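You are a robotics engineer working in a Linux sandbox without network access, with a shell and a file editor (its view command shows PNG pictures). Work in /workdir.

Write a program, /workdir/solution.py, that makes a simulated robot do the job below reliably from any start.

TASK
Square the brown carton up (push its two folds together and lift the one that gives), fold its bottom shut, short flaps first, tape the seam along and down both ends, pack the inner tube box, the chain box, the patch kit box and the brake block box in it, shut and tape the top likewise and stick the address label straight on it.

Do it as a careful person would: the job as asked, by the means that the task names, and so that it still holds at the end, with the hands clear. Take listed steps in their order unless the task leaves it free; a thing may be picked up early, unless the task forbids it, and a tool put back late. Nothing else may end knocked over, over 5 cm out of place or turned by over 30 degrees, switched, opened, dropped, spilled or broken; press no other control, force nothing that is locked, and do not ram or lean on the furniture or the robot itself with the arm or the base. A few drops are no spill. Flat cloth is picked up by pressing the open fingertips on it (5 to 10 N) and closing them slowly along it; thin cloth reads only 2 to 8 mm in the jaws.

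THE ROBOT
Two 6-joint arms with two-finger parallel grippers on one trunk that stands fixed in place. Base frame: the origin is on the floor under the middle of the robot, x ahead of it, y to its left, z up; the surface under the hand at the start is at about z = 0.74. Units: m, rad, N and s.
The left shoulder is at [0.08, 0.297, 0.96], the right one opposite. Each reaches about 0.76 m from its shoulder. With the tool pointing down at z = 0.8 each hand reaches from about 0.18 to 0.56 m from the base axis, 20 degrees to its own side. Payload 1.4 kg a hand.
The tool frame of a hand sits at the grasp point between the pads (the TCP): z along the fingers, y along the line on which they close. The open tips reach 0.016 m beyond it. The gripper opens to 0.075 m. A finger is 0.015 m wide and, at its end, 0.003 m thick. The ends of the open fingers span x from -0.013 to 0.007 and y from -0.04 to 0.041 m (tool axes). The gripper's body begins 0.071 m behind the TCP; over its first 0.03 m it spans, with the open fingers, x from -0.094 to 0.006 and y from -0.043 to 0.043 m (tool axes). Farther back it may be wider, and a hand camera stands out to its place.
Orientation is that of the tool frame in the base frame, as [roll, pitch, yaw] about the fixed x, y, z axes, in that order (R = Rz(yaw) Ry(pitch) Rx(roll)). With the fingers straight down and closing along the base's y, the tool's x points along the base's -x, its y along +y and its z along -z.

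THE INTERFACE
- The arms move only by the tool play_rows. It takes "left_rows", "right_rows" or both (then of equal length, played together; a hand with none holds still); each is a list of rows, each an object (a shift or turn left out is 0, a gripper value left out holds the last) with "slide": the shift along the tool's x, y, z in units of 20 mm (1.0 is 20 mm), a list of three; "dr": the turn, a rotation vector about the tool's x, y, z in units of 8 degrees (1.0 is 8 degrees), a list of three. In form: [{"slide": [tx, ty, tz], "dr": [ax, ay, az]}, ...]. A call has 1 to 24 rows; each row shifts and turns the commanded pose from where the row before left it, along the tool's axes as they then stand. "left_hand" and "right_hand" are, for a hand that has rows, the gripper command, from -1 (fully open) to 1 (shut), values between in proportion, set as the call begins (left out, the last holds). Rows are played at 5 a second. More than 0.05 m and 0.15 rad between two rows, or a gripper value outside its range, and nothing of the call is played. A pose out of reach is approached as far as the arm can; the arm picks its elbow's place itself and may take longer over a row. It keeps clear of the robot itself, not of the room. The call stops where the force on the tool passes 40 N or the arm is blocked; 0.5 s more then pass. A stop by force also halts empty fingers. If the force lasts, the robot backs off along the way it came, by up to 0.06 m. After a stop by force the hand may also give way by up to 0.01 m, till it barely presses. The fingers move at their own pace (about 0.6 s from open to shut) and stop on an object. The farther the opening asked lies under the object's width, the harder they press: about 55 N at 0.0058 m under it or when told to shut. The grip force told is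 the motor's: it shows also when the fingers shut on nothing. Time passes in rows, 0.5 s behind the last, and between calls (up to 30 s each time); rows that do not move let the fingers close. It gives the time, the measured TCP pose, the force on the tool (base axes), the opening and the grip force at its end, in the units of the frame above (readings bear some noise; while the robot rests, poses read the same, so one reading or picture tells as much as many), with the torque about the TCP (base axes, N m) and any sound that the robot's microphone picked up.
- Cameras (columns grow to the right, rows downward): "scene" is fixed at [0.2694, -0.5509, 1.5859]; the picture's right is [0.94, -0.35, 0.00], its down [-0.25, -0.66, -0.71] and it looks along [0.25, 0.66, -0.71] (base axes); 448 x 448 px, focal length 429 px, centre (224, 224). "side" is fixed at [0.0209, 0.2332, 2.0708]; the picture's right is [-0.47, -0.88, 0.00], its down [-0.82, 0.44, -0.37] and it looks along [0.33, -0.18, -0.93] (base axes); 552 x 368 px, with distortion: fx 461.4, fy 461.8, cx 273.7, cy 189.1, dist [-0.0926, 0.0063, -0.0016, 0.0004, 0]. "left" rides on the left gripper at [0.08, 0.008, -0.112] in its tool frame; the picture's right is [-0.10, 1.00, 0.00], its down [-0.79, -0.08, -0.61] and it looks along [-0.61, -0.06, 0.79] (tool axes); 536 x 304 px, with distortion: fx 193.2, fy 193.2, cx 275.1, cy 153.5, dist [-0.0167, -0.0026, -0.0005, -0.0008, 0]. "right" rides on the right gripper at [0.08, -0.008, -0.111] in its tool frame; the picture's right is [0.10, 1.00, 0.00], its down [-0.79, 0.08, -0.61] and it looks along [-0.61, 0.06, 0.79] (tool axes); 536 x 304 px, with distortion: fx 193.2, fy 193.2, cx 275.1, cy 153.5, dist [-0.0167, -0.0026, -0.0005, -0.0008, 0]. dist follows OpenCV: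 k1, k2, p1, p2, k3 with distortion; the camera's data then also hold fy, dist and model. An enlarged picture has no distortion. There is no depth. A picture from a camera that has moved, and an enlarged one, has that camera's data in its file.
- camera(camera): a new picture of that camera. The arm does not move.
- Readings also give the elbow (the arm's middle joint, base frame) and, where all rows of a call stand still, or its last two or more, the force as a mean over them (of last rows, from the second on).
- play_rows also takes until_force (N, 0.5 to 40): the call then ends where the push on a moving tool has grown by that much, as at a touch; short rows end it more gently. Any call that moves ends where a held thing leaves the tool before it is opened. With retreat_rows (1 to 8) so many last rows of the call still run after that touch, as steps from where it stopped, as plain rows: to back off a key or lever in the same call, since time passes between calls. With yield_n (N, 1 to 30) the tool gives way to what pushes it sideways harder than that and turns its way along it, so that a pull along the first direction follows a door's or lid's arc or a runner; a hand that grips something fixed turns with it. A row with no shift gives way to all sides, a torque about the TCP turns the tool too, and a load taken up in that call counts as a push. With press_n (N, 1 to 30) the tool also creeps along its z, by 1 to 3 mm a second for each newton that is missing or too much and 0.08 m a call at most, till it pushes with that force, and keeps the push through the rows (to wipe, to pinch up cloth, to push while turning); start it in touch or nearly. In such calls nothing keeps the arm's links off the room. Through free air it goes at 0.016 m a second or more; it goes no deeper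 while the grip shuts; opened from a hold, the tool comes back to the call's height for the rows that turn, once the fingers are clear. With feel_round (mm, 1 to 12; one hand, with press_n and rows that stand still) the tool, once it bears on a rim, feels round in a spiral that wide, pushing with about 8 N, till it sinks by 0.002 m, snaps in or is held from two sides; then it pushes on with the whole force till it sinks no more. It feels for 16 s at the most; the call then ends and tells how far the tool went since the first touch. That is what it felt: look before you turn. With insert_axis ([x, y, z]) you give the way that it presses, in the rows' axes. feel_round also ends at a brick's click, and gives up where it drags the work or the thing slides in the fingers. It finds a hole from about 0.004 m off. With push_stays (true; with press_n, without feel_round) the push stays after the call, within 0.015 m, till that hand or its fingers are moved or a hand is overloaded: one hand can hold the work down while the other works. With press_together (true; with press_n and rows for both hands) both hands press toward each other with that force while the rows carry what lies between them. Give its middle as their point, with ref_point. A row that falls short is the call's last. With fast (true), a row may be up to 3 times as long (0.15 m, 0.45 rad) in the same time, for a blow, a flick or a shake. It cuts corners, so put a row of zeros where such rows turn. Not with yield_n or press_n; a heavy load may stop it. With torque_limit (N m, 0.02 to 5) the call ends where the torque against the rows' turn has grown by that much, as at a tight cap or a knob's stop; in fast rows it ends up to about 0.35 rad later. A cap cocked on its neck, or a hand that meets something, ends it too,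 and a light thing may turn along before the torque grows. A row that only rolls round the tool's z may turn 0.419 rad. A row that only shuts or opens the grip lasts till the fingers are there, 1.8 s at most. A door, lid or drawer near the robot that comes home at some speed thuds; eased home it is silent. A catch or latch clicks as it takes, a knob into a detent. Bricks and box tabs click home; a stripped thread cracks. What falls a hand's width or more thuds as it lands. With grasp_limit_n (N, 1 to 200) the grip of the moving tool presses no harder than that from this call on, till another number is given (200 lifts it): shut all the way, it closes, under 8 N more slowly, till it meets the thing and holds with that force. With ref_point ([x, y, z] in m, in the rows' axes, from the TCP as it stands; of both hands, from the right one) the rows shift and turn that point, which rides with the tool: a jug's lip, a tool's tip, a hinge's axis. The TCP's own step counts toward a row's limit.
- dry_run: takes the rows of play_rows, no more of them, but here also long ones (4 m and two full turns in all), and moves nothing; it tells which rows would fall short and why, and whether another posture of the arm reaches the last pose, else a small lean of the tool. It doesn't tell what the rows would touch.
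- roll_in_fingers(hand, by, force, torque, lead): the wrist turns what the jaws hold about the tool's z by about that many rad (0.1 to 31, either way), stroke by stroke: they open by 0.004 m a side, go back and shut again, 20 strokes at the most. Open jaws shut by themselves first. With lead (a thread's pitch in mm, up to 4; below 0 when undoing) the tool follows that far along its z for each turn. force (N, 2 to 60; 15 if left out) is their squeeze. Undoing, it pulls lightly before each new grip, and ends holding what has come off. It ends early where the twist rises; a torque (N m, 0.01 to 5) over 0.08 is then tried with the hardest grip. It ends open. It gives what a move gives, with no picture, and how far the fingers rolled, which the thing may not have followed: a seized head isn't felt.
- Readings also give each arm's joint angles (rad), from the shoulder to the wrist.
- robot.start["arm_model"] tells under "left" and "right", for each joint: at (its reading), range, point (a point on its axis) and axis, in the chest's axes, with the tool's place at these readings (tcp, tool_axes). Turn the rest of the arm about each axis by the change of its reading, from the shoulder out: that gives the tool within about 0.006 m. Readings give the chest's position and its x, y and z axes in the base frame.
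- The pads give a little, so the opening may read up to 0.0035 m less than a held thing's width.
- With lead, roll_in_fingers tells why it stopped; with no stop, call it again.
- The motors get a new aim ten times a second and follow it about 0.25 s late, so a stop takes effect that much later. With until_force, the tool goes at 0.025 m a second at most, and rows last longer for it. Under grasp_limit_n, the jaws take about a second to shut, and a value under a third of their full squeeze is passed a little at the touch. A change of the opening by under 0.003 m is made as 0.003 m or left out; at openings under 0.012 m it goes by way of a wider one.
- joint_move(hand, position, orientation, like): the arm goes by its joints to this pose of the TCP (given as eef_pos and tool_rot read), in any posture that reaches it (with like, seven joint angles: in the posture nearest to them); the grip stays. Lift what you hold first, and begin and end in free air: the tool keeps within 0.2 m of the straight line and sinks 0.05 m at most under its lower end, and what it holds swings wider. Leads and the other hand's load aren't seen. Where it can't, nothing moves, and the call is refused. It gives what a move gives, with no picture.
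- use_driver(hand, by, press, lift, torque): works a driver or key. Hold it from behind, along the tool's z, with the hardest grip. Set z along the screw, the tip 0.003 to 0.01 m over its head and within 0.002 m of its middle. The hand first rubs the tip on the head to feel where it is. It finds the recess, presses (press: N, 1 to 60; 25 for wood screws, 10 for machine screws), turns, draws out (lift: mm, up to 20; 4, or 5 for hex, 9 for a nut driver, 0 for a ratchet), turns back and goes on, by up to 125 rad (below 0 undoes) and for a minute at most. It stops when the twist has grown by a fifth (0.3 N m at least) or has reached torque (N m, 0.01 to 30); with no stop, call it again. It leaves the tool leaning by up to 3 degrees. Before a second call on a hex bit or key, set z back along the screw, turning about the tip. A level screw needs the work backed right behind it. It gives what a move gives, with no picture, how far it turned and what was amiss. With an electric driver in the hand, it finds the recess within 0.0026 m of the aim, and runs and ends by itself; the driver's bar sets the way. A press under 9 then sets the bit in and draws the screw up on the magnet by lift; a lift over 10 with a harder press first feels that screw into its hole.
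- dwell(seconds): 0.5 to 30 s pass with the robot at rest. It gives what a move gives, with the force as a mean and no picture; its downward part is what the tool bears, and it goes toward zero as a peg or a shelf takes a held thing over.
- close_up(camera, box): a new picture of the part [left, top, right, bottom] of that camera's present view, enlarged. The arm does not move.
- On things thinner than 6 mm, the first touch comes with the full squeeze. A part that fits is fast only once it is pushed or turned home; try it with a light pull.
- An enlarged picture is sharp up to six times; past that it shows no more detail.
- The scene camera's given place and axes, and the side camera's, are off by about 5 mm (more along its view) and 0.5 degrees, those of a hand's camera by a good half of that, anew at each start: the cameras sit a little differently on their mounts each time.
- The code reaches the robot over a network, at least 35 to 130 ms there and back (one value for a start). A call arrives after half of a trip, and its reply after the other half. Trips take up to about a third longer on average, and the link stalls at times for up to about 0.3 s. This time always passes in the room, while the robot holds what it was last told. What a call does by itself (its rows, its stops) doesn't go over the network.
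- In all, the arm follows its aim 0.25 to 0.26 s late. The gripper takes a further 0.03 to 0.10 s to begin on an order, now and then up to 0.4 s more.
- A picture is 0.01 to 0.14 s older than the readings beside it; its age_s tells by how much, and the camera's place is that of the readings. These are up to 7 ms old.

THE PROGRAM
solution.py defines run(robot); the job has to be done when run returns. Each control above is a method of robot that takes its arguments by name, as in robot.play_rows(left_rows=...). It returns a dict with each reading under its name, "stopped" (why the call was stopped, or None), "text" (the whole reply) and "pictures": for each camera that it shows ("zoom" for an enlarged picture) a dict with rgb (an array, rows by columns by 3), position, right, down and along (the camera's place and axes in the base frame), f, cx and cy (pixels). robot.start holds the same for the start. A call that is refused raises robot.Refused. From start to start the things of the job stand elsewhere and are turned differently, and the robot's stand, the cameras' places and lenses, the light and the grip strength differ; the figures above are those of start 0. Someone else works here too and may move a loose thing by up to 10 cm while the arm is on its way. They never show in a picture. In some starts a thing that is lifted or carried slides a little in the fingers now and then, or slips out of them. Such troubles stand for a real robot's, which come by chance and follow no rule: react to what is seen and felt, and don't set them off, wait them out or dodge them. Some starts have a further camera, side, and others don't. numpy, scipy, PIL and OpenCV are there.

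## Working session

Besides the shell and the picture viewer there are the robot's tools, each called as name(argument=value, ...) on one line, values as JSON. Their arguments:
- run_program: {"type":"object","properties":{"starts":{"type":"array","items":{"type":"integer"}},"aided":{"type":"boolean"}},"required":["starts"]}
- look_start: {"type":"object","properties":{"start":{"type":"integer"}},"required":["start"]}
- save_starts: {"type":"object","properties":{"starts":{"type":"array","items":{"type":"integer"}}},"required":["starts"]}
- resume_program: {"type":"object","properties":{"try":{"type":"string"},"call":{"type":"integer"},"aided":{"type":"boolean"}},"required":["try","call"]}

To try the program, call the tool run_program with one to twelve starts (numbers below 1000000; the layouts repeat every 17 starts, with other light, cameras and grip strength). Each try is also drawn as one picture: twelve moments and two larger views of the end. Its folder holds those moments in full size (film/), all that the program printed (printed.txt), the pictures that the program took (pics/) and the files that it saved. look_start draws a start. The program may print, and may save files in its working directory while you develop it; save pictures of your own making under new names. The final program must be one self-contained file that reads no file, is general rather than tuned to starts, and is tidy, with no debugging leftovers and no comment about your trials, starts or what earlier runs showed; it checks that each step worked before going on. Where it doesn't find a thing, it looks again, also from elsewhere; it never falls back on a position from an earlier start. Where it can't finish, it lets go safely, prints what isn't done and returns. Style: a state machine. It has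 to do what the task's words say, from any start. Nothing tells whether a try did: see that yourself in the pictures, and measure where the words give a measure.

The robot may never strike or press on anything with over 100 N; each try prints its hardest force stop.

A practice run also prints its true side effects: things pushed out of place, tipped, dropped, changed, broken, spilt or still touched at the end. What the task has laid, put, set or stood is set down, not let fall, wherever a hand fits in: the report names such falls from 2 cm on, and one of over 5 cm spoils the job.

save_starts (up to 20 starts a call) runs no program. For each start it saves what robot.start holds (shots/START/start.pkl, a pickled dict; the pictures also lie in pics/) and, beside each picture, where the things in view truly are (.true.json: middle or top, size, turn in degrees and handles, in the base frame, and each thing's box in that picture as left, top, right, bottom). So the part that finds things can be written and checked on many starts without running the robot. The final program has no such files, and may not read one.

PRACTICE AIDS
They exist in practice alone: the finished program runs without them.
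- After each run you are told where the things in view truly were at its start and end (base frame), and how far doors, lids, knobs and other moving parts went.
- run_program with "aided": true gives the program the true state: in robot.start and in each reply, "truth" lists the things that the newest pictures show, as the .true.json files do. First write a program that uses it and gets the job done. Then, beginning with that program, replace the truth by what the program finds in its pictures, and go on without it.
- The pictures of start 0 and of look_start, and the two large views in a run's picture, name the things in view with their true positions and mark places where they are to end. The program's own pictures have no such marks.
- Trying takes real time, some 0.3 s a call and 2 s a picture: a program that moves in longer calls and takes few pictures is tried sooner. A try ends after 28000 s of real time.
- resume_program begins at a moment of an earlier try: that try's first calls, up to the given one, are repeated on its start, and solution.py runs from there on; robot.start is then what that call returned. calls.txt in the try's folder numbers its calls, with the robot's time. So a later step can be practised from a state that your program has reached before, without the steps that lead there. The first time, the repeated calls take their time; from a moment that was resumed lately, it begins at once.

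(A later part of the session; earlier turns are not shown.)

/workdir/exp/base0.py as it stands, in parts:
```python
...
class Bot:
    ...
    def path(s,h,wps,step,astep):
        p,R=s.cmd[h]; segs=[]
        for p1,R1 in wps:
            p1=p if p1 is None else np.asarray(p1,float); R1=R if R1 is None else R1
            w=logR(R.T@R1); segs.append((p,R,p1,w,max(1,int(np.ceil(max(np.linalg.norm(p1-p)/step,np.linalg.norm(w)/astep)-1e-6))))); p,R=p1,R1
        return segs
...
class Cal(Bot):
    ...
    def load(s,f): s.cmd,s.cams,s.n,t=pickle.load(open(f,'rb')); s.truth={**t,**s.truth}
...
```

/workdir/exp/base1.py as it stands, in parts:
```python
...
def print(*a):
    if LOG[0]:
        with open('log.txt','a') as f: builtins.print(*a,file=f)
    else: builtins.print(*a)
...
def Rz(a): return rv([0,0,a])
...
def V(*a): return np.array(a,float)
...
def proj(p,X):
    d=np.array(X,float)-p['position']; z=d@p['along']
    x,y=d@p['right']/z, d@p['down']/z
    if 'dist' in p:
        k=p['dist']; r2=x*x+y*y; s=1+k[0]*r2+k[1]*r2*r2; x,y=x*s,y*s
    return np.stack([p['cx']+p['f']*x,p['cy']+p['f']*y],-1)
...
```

View /workdir/view/a.png

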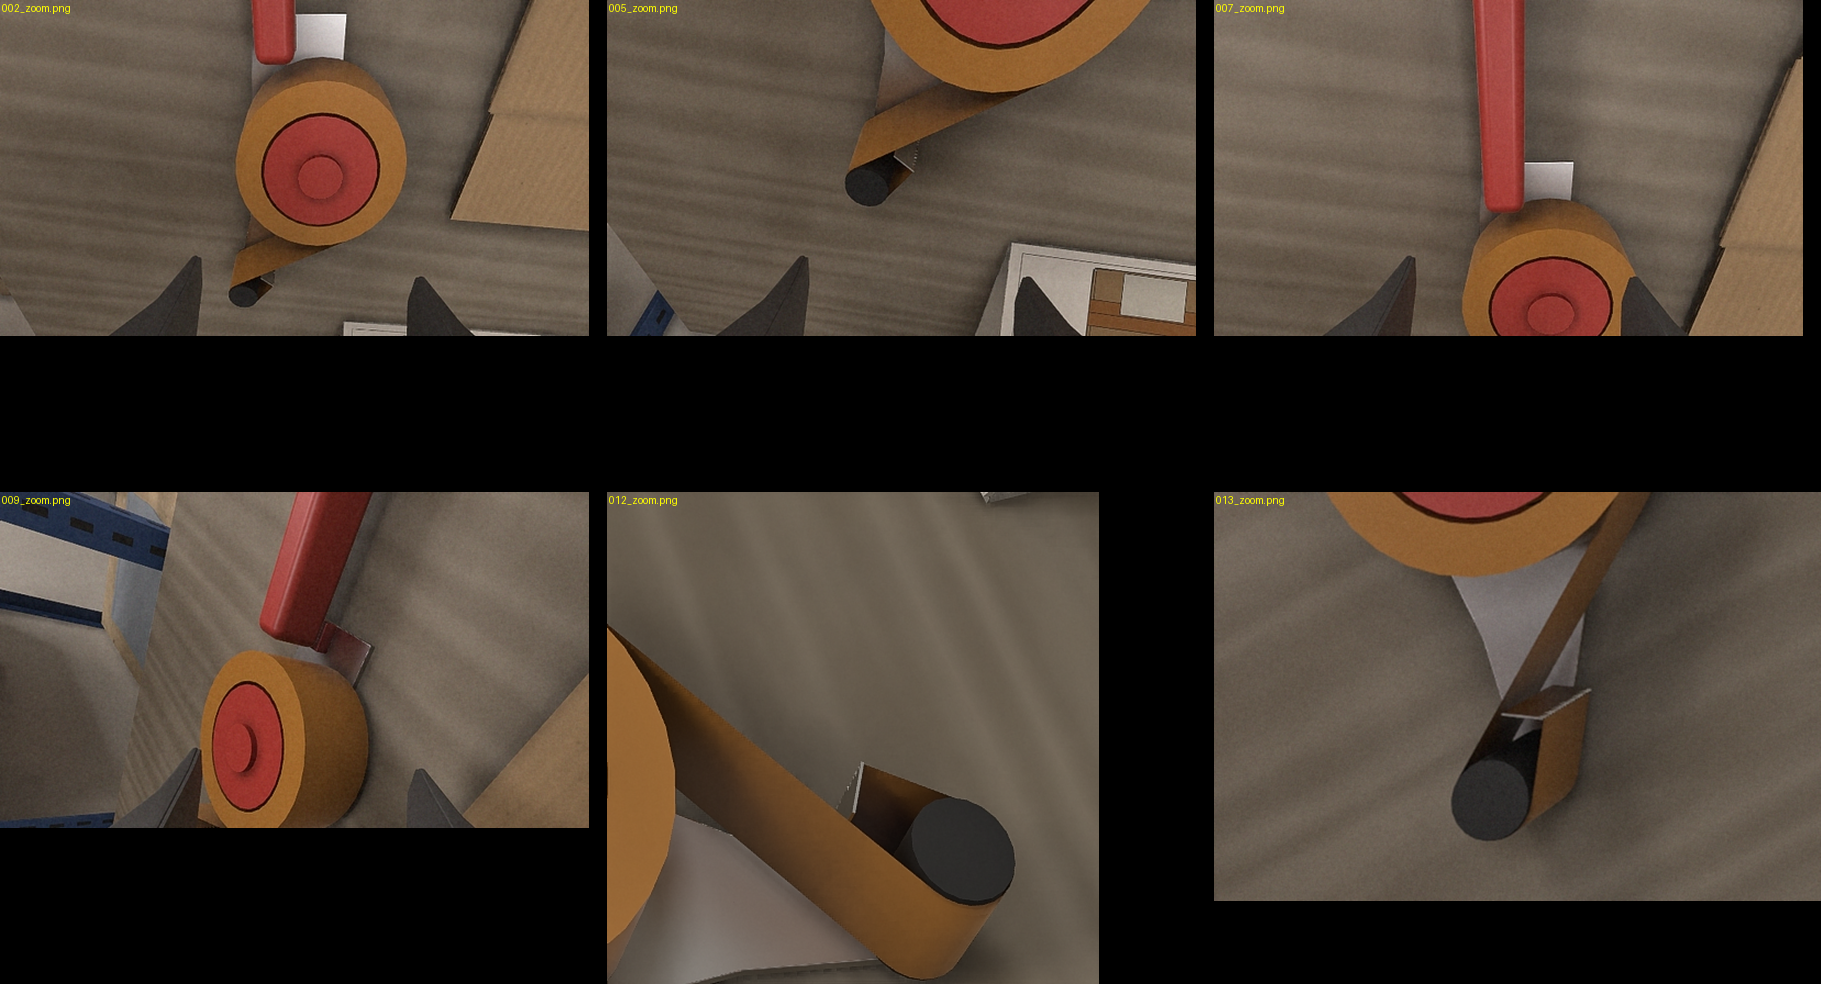

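```bash
cd /workdir; ls; ls exp tools runs; cat exp/base1.py
```

```text
__pycache__
exp
pics
runs
shots
solution.py
src
start0
tools
view
exp:
base0.py
base1.py
calfit.py
calfit2.py
e1.py
e2.py
e3.py
e4.py
e5.py

runs:
002_start3
003_start6
004_start3
005_start14
005_start3
005_start8
006_start14
007_start14
008_start14
009_start14
010_start14
011_start14
012_start14

tools:
last.sh
mk.sh
mont.py
res.sh
import numpy as np, json, pickle, time
from scipy.spatial.transform import Rotation as Rot
np.set_printoptions(precision=4, suppress=True, linewidth=160)
D=np.pi/180
import builtins
def print(*a):
    if LOG[0]:
        with open('log.txt','a') as f: builtins.print(*a,file=f)
    else: builtins.print(*a)
LOG=[False]
def rv(v): return Rot.from_rotvec(np.asarray(v,float)).as_matrix()
def logR(R): return Rot.from_matrix(R).as_rotvec()
def Rz(a): return rv([0,0,a])
def Ry(a): return rv([0,a,0])
def Rx(a): return rv([a,0,0])
def unit(v): v=np.asarray(v,float); return v/np.linalg.norm(v)
def V(*a): return np.array(a,float)
DOWN=np.diag([-1.,1,-1])
def frame(z,x):
    z=unit(z); x=unit(np.asarray(x,float)-z*(z@np.asarray(x,float))); return np.c_[x,np.cross(z,x),z]
LO=V(-2.58,-1.536,0.035,-1.536,-1.536,-2.059); HI=V(2.58,2.059,3.054,1.536,1.536,2.059)
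def ik(hand,p,R):
    """returns q (yaw,sh,el,pitch,side,roll), margin (rad; <0 unreachable), points"""
    b=V(0.06,0.3 if hand=='left' else -0.3,0.96)
    W=p-0.044*R[:,0]-0.1662*R[:,2]
    d=W-b; q1=np.arctan2(d[1],d[0]); e=V(np.cos(q1),np.sin(q1),0); n=V(-e[1],e[0],0)
    z=R[:,2]; q5=np.arcsin(np.clip(z@n,-1,1))
    th=np.arctan2(z@e,z[2])
    if th<-0.5: th+=2*np.pi
    l4=e*np.sin(th)+V(0,0,np.cos(th))
    x0=np.cross(n,l4); q6=np.arctan2(np.cross(x0,R[:,0])@z,x0@R[:,0])
    J4=W-0.0741*l4; r=(J4-b)@e-0.02; h=J4[2]-0.96; L=np.hypot(r,h)
    c=(L*L-0.264**2-0.2523**2)/(2*0.264*0.2523); over=max(0,c-0.995)
    a=np.arccos(np.clip(c,-1,1)); q3=a+0.2402
    q2=np.arctan2(r,h)-np.arctan2(0.2523*np.sin(a),0.264+0.2523*np.cos(a))
    q=V(q1,q2,q3,th-q2-q3,q5,q6)
    m=min((q-LO).min(),(HI-q).min(),a-0.1-over*3)
    S=b+0.02*e; E=S+0.264*(e*np.sin(q2)+V(0,0,np.cos(q2)))
    return q,m,(S,E,J4,W)
def proj(p,X):
    d=np.array(X,float)-p['position']; z=d@p['along']
    x,y=d@p['right']/z, d@p['down']/z
    if 'dist' in p:
        k=p['dist']; r2=x*x+y*y; s=1+k[0]*r2+k[1]*r2*r2; x,y=x*s,y*s
    return np.stack([p['cx']+p['f']*x,p['cy']+p['f']*y],-1)
def fk(h,q):
    b=V(0.06,0.3 if h=='left' else -0.3,0.96); e=V(np.cos(q[0]),np.sin(q[0]),0); n=V(-e[1],e[0],0); up=V(0,0,1)
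    dr=lambda a:e*np.sin(a)+up*np.cos(a)
    S=b+.02*e; E=S+.264*dr(q[1]); J4=E+.2523*dr(q[1]+q[2]-.2402); l4=dr(q[1]+q[2]+q[3]); W=J4+.0741*l4
    x0=np.cross(n,l4); z=l4*np.cos(q[4])+n*np.sin(q[4]); x=x0*np.cos(q[5])+np.cross(z,x0)*np.sin(q[5])
    A=np.array([up,n,n,n,-x0,z]); P=np.array([b,S,E,J4,W,W])
    masses=[(1,1.47,(S+E)/2),(2,.98,(E+J4)/2),(3,.47,W-.05*x0),(4,.35,W+.03*z),(5,.6,W+.09*z+.004*x)]
    tau=np.array([sum(A[j]@np.cross(c-P[j],V(0,0,-9.81*m)) for k,m,c in masses if k>=j) for j in range(6)])
    return W+.044*x+.1662*z,np.c_[x,np.cross(z,x),z],A,P,tau
COMP=V(0,.0004,.0014,.006,.006,0)
CAL={'right':(V(-.6,-.1,-.1,-1.2,2.1,-1.2)*D,V(-.002,-.002,0)),'left':(V(.6,.1,-.2,2.9,-1.3,-1.4)*D,V(.014,.004,0))}

K=V(250,200,200,10,11,10)
def tip(p,R,F=None): return (V(*p)-R@V(0,0,.016),R)+(() if F is None else ((V(*F),V(0,0,.016)),))
class Bot:
    """waypoint = (p,R[,(force on world, tool point)]); load[h]=(mass, tool point)"""
    def __init__(s,robot,state=None):
        LOG[0]=True; s.r=robot; s.last=robot.start; s.truth={}; s.n=0; s.data=[]
        if state: s.__dict__.update(pickle.load(open(state,'rb')))
        s.note(robot.start)
        if state: return
        s.cmd={h:s.pose(h) for h in('left','right')}; s.bias={h:np.zeros(6) for h in s.cmd}; s.load={}; s.sent={h:s.read(h) for h in s.cmd}
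        s.cams={c:p for c,p in robot.start.get('pictures',{}).items() if c in('scene','side')}
    def save(s): pickle.dump({k:v for k,v in s.__dict__.items() if k!='r'},open('state%d.pkl'%s.n,'wb')); print('saved',s.n)
    def note(s,r):
        if 'left_eef_pos' in r: s.last=r
        for t in r.get('truth') or []: s.truth[t['name']]=t
        return r
    def read(s,h): return V(*s.last[h+'_eef_pos']),Rot.from_euler('xyz',s.last[h+'_tool_rot']).as_matrix()
    def pose(s,h):
        q=ik(h,*s.read(h))[0]; q=q+CAL[h][0]+COMP*fk(h,q)[4]; p,R=fk(h,q)[:2]; return p+CAL[h][1],R
    def tq(s,h,p,R,F,at):
        q=ik(h,p-CAL[h][1],R)[0]; p0,_,A,P,_=fk(h,q); return np.cross(A,p0+R@at-P)@F
    def raw(s,h,p,R,bias):
        q,m,_=ik(h,p-CAL[h][1],R); q=q-CAL[h][0]-COMP*fk(h,q)[4]+bias
        if min(m+.15,(q-LO).min(),(HI-q).min())<0.0: print('LIMIT',h,p,q); raise SystemExit
        return fk(h,q)[:2]
    def call(s,name,**k):
        s.n+=1; r=s.note(getattr(s.r,name)(**k))
        known=('time_s','left_','right_','chest','left joints','right joints','stops so far','hardest press','stopped')
        ex=[l for l in r['text'].split('\n') if l and not l.startswith(known) and 'times; it has' not in l and l!='taken']
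        if ex or r['stopped']: print('   #%d'%s.n,r['stopped'],ex)
        return r
    def go(s,left=None,right=None,step=0.03,astep=0.11,lg=None,rg=None,hold=0,**kw):
        W={h:(w if isinstance(w,list) else [w]) for h,w in(('left',left),('right',right)) if w is not None}
        for h,g in(('left',lg),('right',rg)):
            if g is not None and h not in W: W[h]=[None]
        N=max(len(w) for w in W.values()); P={h:[] for h in W}; cur={h:s.cmd[h]+(s.bias[h],) for h in W}
        for i in range(N):
            nxt={}; n=1
            for h in W:
                p,R,bi=cur[h]; w=W[h][i] if i<len(W[h]) else None
                if w is None: nxt[h]=cur[h]; continue
                p1=p if w[0] is None else V(*w[0]); R1=R if w[1] is None else w[1]
                b1=s.tq(h,p1,R1,*w[2])/K if len(w)>2 else np.zeros(6)
                nxt[h]=(p1,R1,b1); db=np.linalg.norm(b1-bi)
                n=max(n,int(np.ceil(max((np.linalg.norm(p1-p)+.1*db)/step,(np.linalg.norm(logR(R.T@R1))+db)/astep)-1e-6)))
            for h in W:
                (p,R,b0),(p1,R1,b1)=cur[h],nxt[h]; w=logR(R.T@R1)
                P[h]+=[(p+(p1-p)*k/n,R@rv(w*k/n),b0+(b1-b0)*k/n) for k in range(1,n+1)]
            cur=nxt
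        for h in W: P[h]+=[P[h][-1]]*hold
        n=len(P[h])
        for i in range(0,n,24):
            a=dict(kw)
            for h in W:
                rows=[];p,R=s.sent[h]
                for w in P[h][i:i+24]:
                    lb=s.tq(h,w[0],w[1],V(0,0,9.81*s.load[h][0]),s.load[h][1])/K if h in s.load else 0
                    p1,R1=s.raw(h,w[0],w[1],w[2]+lb)
                    rows.append({'slide':(R.T@(p1-p)/0.02).tolist(),'dr':(logR(R.T@R1)/(8*D)).tolist()}); p,R=p1,R1
                s.cmd[h]=w[:2]; s.bias[h]=w[2]; s.sent[h]=(p,R); a[h+'_rows']=rows
                g=lg if h=='left' else rg
                if g is not None: a[h+'_hand']=float(np.clip(1-2*g/0.075,-1,1))
            r=s.call('play_rows',**a)
            if r['stopped']:
                for h in W: s.cmd[h]=s.pose(h); s.sent[h]=s.read(h); s.bias[h]=np.zeros(6)
                if 'until_force' not in kw: s.look(); raise SystemExit
                break
        for h in W:
            q=ik(h,*s.read(h))[0]; p0,_,A,Pp,_=fk(h,q)
            s.data.append((s.dq(h),np.cross(A,p0-Pp)@V(*r[h+'_force'])+A@V(*r[h+'_wrist_torque'])))
        return r
    def dq(s,h): return (ik(h,*s.read(h))[0]-ik(h,*s.sent[h])[0])
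    def show(s,tag='',hands=('left','right')):
        for h in hands:
            p,R=s.pose(h); c,C=s.cmd[h]
            print('#%d'%s.n,tag,h[0],p.round(3),'err',np.round((p-c)*1e3).astype(int),'dq',(s.dq(h)/D).round(1),'F',np.round(s.last[h+'_force']).astype(int),'w',s.last[h+'_gripper_width'])
    def cam(s,c):
        r=s.call('camera',camera=c); s.cams[c]=r['pictures'][c]; return r['pictures'][c]
    def look(s,X=(.4,-.1,.82),size=.5):
        for c in('scene','side'): s.zoom(c,X,size)
    def zoom(s,c,X,size):
        if c not in s.cams or c in('left','right'): s.cam(c)
        p=s.cams[c]; u=proj(p,X); H,W=p['rgb'].shape[:2]
        half=min(H/2,size/2*p['f']/((V(*X)-p['position'])@p['along'])); hw=half*W/H
        u[0]=np.clip(u[0],hw,W-hw); u[1]=np.clip(u[1],half,H-half)
        return s.call('close_up',camera=c, box=[int(u[0]-hw),int(u[1]-half),int(u[0]+hw),int(u[1]+half)])['pictures']['zoom']
    def carton(s,tag=''):
        t={v['name']:v for v in s.last.get('truth',[])}; c=s.truth.get('brown carton',{})
        print('#%d'%s.n,tag,'C' if 'brown carton' in t else 'old',c.get('centre'),c.get('yaw'),c.get('tilt'),' '.join(sorted(n.split()[3][0].upper()+n[13]+'=%g'%v['now'] for n,v in t.items() if 'now' in v and abs(v['now'])>.5)))
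MNT={'right':(V(-.007,-.0032,.0039),V(.3,0,.1)*D),'left':(V(-.0017,0,.0002),V(0,.2,0)*D)}
def truecam(b,h,p):
    p0,R0=b.read(h); p1,R1=b.pose(h); q=dict(p)
    q['position']=p1+R1@(R0.T@(p['position']-p0)+MNT[h][0])
    for k in('right','down','along'): q[k]=R1@rv(MNT[h][1])@R0.T@p[k]
    return q
def aim(cam,X,roll=0,ref=(-1,0,-.5),up=20):
    R=frame(V(*X)-V(*cam),ref)@Rz(roll*D)@Ry(up*D); return V(*cam)-R@V(.08,0,-.111),R
```

```bash
cd /workdir; cat exp/e5.py; cat tools/*.sh; cat shots/14/pics/*scene.true.json | head -100
```

```text
def run(robot):
    b=Bot(robot); out=[]
    for cam,X,roll in (((.36,-.43,1.04),(.46,-.43,.77),0),((.45,-.42,.97),(.57,-.45,.77),0),((.46,-.24,.93),(.55,-.44,.77),-30),((.34,-.44,1.0),(.38,-.45,.77),0),((.36,-.25,.92),(.41,-.45,.77),-40)):
        w=aim(cam,X,roll,up=12); print(w[0],ik('right',*w)[:2])
        if ik('right',*w)[1]<.05: continue
        b.go(right=w)
        out.append(truecam(b,'right',b.call('close_up',camera='right',box=[135,0,415,159])['pictures']['zoom']))
    pickle.dump(out,open('gun.pkl','wb'))
    b.go(right=(V(.35,-.1,.95),DOWN))
    b.look((.575,-.455,.77),.12)
#!/bin/bash
ls -d /workdir/runs/* | sort -V | tail -${1:-1} | head -1
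#!/bin/bash
cd /workdir; cat exp/base1.py "$@" > solution.py; python3 -m py_compile solution.py
#!/bin/bash
cd /workdir; L=$(tools/last.sh); rm -f view/a.png; echo $L; cat $L/log.txt; tail -5 $L/printed.txt; python3 tools/mont.py view/a.png ${1:-3} ${2:-1} $(ls $L/pics/*.png | grep -v /000_)
{"time_s": 0.0, "things": [{"name": "brown carton", "centre": [0.4, -0.04, 0.742], "size": [0.22, 0.101, 0.004], "yaw": -90.0, "tilt": 0, "foot_top_z": [0.74, 0.743]}, {"name": "inner tube box", "centre": [0.32, 0.155, 0.761], "size": [0.11, 0.052, 0.042], "yaw": 2.0, "tilt": 0, "foot_top_z": [0.74, 0.782], "box": [130, 186, 177, 221]}, {"name": "brown carton inside", "top": [0.355, -0.04, 0.823], "size": [0.208, 0.148], "yaw": -90.0}, {"name": "chain box", "centre": [0.298, 0.248, 0.755], "size": [0.088, 0.054, 0.03], "yaw": 59.0, "tilt": 0, "foot_top_z": [0.74, 0.77], "box": [143, 168, 155, 175]}, {"name": "patch kit box", "centre": [0.45, 0.15, 0.752], "size": [0.068, 0.04, 0.024], "yaw": -93.0, "tilt": 0, "foot_top_z": [0.74, 0.764], "box": [195, 186, 215, 213]}, {"name": "brake block box", "centre": [0.423, 0.265, 0.755], "size": [0.06, 0.042, 0.03], "yaw": -76.0, "tilt": 0, "foot_top_z": [0.74, 0.77], "box": [174, 159, 198, 185]}, {"name": "address label", "centre": [0.575, 0.19, 0.815], "size": [0.076, 0.114, 0.0], "yaw": -90.0, "tilt": 0, "foot_top_z": [0.814, 0.816], "box": [224, 150, 277, 175]}, {"name": "brown carton left bottom flap", "centre": [0.313, -0.01, 0.748], "handles": [[0.28, -0.036, 0.749]], "moves": "turns", "axis": [0.0, -1.0, 0.03], "pivot": [0.353, -0.01, 0.748], "now": 0.0, "shut_open": [90.0, 0.0], "box": [137, 230, 183, 288]}, {"name": "brown carton front bottom flap", "centre": [0.309, -0.04, 0.742], "handles": [[0.276, -0.004, 0.742]], "moves": "turns",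 "axis": [0.0, 1.0, 0.0], "pivot": [0.349, -0.04, 0.742], "now": 0.0, "shut_open": [90.0, 0.0], "box": [136, 237, 181, 290]}, {"name": "brown carton back bottom flap", "centre": [0.309, -0.2, 0.751], "handles": [[0.276, -0.236, 0.751]], "moves": "turns", "axis": [0.0, -1.0, 0.0], "pivot": [0.349, -0.2, 0.751], "now": 0.0, "shut_open": [90.0, 0.0], "box": [143, 283, 203, 389]}, {"name": "brown carton left wall", "centre": [0.4, -0.01, 0.748], "moves": "turns", "axis": [-1.0, 0.0, 0.0], "pivot": [0.4, -0.09, 0.749], "now": 2.0, "shut_open": [90.0, 0.0], "box": [172, 223, 227, 281]}, {"name": "brown carton right bottom flap", "centre": [0.312, -0.23, 0.745], "handles": [[0.28, -0.204, 0.744]], "moves": "turns", "axis": [0.0, 1.0, -0.03], "pivot": [0.353, -0.23, 0.745], "now": -0.0, "shut_open": [90.0, 0.0], "box": [160, 378, 203, 389]}, {"name": "brown carton back wall", "centre": [0.4, -0.2, 0.751], "moves": "turns", "axis": [-1.0, 0.0, 0.0], "pivot": [0.4, -0.31, 0.749], "now": 178.0, "shut_open": [90.0, 0.0], "box": [181, 272, 260, 380]}, {"name": "brown carton right wall", "centre": [0.4, -0.23, 0.745], "moves": "turns", "axis": [-1.0, 0.0, 0.0], "pivot": [0.4, -0.15, 0.743], "now": 2.0, "shut_open": [90.0, 0.0], "box": [206, 368, 258, 381]}, {"name": "brown carton left top flap", "centre": [0.487, -0.01, 0.748], "handles": [[0.52, -0.01, 0.748]], "moves": "turns", "axis": [0.0, 1.0, -0.03], "pivot": [0.447, -0.01, 0.748], "now": 0.0, "shut_open": [90.0, 0.0], "box": [211, 218, 264, 272]}, {"name": "brown carton front top flap", "centre": [0.491, -0.04, 0.742], "handles": [[0.524, -0.04, 0.742]], "moves": "turns", "axis": [0.0, -1.0, 0.0], "pivot": [0.451, -0.04, 0.742], "now": 0.0, "shut_open": [90.0, 0.0], "box": [230, 219, 265, 273]}]}
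```

View /workdir/start0/pics/000_scene.png

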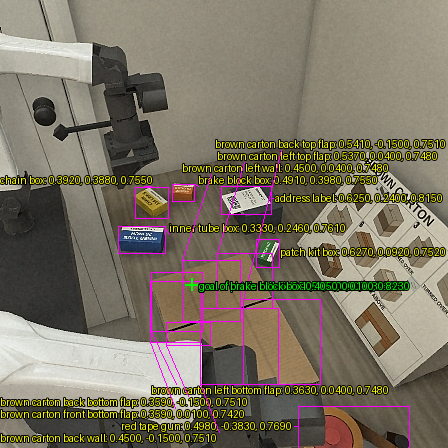

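```bash
cd /workdir; ls runs/012_start14 runs/012_start14/pics src; cat > exp/gunrect.py <<'E'
import pickle,cv2,sys
sys.path.insert(0,'exp')
from base1 import *
P=pickle.load(open('runs/012_start14/gun.pkl','rb'))
ims=[]
for p in P:
    print(p['position'],p['along'],p['f'],p['rgb'].shape)
    ims.append(cv2.resize(p['rgb'],None,fx=1.5,fy=1.5,interpolation=cv2.INTER_CUBIC))
im=np.vstack([np.hstack(ims[:2]),np.hstack(ims[2:4])])
cv2.imwrite('view/a.png',im[...,::-1])
E
python3 exp/gunrect.py; python3 - <<'E'
import json,glob
for s in range(17):
    for f in sorted(glob.glob(f'/workdir/shots/{s}/pics/*.true.json')):
        for t in json.load(open(f))['things']:
            if 'gun' in t['name'] or 'tape' in t['name']: print(s,f.split('/')[-1],t)
E
```

```text
runs/012_start14:
calls.txt
film
film.png
gun.pkl
log.txt
pics
printed.txt
solution.py

runs/012_start14/pics:
000_left.json
000_left.png
000_right.json
000_right.png
000_scene.json
000_scene.png
000_side.json
000_side.png
002_zoom.json
002_zoom.png
005_zoom.json
005_zoom.png
007_zoom.json
007_zoom.png
009_zoom.json
009_zoom.png
012_zoom.json
012_zoom.png
013_zoom.json
013_zoom.png

src:
[ 0.3683 -0.4393  1.0371] [ 0.7201  0.043  -0.6926] 361.3 (306, 536, 3)
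[ 0.4553 -0.4318  0.9723] [ 0.8299 -0.0385 -0.5564] 361.3 (306, 536, 3)
[ 0.3496 -0.449   0.9956] [ 0.5843  0.0121 -0.8115] 361.3 (306, 536, 3)
[ 0.3709 -0.2568  0.9245] [ 0.5605 -0.5149 -0.6485] 361.3 (306, 536, 3)
0 000_left.true.json {'name': 'red tape gun', 'centre': [0.498, -0.383, 0.769], 'size': [0.307, 0.125, 0.058], 'yaw': 5.0, 'tilt': 0, 'foot_top_z': [0.74, 0.798], 'handles': [[0.407, -0.408, 0.769]], 'box': [-9, 119, 99, 214]}
0 000_right.true.json {'name': 'red tape gun', 'centre': [0.498, -0.383, 0.769], 'size': [0.307, 0.125, 0.058], 'yaw': 5.0, 'tilt': 0, 'foot_top_z': [0.74, 0.798], 'handles': [[0.407, -0.408, 0.769]], 'box': [244, 96, 300, 216]}
0 000_scene.true.json {'name': 'red tape gun', 'centre': [0.498, -0.383, 0.769], 'size': [0.307, 0.125, 0.058], 'yaw': 5.0, 'tilt': 0, 'foot_top_z': [0.74, 0.798], 'handles': [[0.407, -0.408, 0.769]], 'box': [298, 406, 409, 448]}
0 000_side.true.json {'name': 'red tape gun', 'centre': [0.498, -0.383, 0.769], 'size': [0.307, 0.125, 0.058], 'yaw': 5.0, 'tilt': 0, 'foot_top_z': [0.74, 0.798], 'handles': [[0.407, -0.408, 0.769]], 'box': [344, 90, 408, 172]}
```

View /workdir/view/a.png

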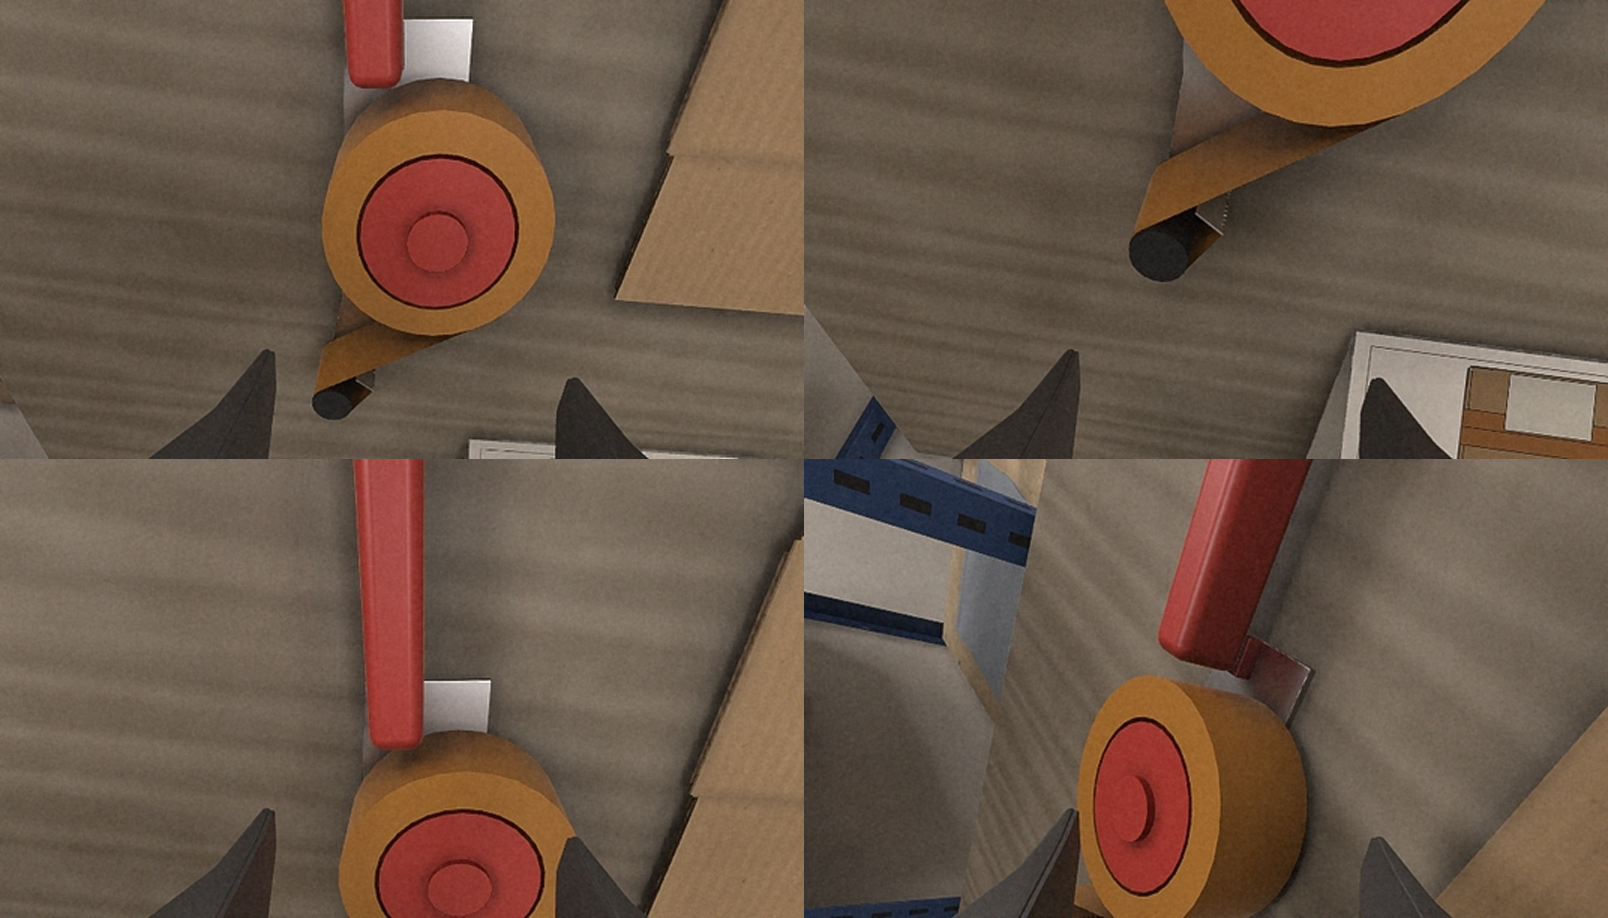

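```bash
cd /workdir; cat > exp/gunrect.py <<'E'
import pickle,cv2,sys
sys.path.insert(0,'exp')
from base1 import *
P=pickle.load(open('runs/012_start14/gun.pkl','rb'))
c=V(.448,-.433,0); R=Rz(5*D); s=4000
ims=[]
for i,z in((0,.794),(1,.794),(2,.787),(0,.742)):
    p=P[i]
    u,v=np.meshgrid(np.arange(-.17,.17,1/s),np.arange(.07,-.07,-1/s))
    X=np.stack([u,v,0*u],-1)@R.T+c+V(0,0,z)
    m=(proj(p,X)-.5).astype(np.float32)
    im=cv2.remap(p['rgb'],m[...,0],m[...,1],cv2.INTER_CUBIC)
    for x in np.arange(-.16,.17,.02):
        cv2.line(im,(int((x+.17)*s),0),(int((x+.17)*s),999),(0,255,255),1); cv2.putText(im,'%d'%round(x*1000),(int((x+.17)*s)+2,12),0,.4,(255,255,255))
    for y in np.arange(-.06,.07,.02):
        cv2.line(im,(0,int((.07-y)*s)),(9999,int((.07-y)*s)),(0,255,255),1); cv2.putText(im,'%d'%round(y*1000),(2,int((.07-y)*s)-2),0,.4,(255,255,255))
    ims.append(im)
cv2.imwrite('view/a.png',np.vstack(ims[:3])[...,::-1])
E
python3 exp/gunrect.py; ls shots shots/1 shots/1/*; 
```

```text
shots/1/start.pkl

shots:
0
1
10
11
12
13
14
15
16
2
3
4
5
6
7
8
9

shots/1:
pics
start.pkl

shots/1/pics:
000_left.json
000_left.png
000_left.true.json
000_right.json
000_right.png
000_right.true.json
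000_scene.json
000_scene.png
000_scene.true.json
000_side.json
000_side.png
000_side.true.json
```

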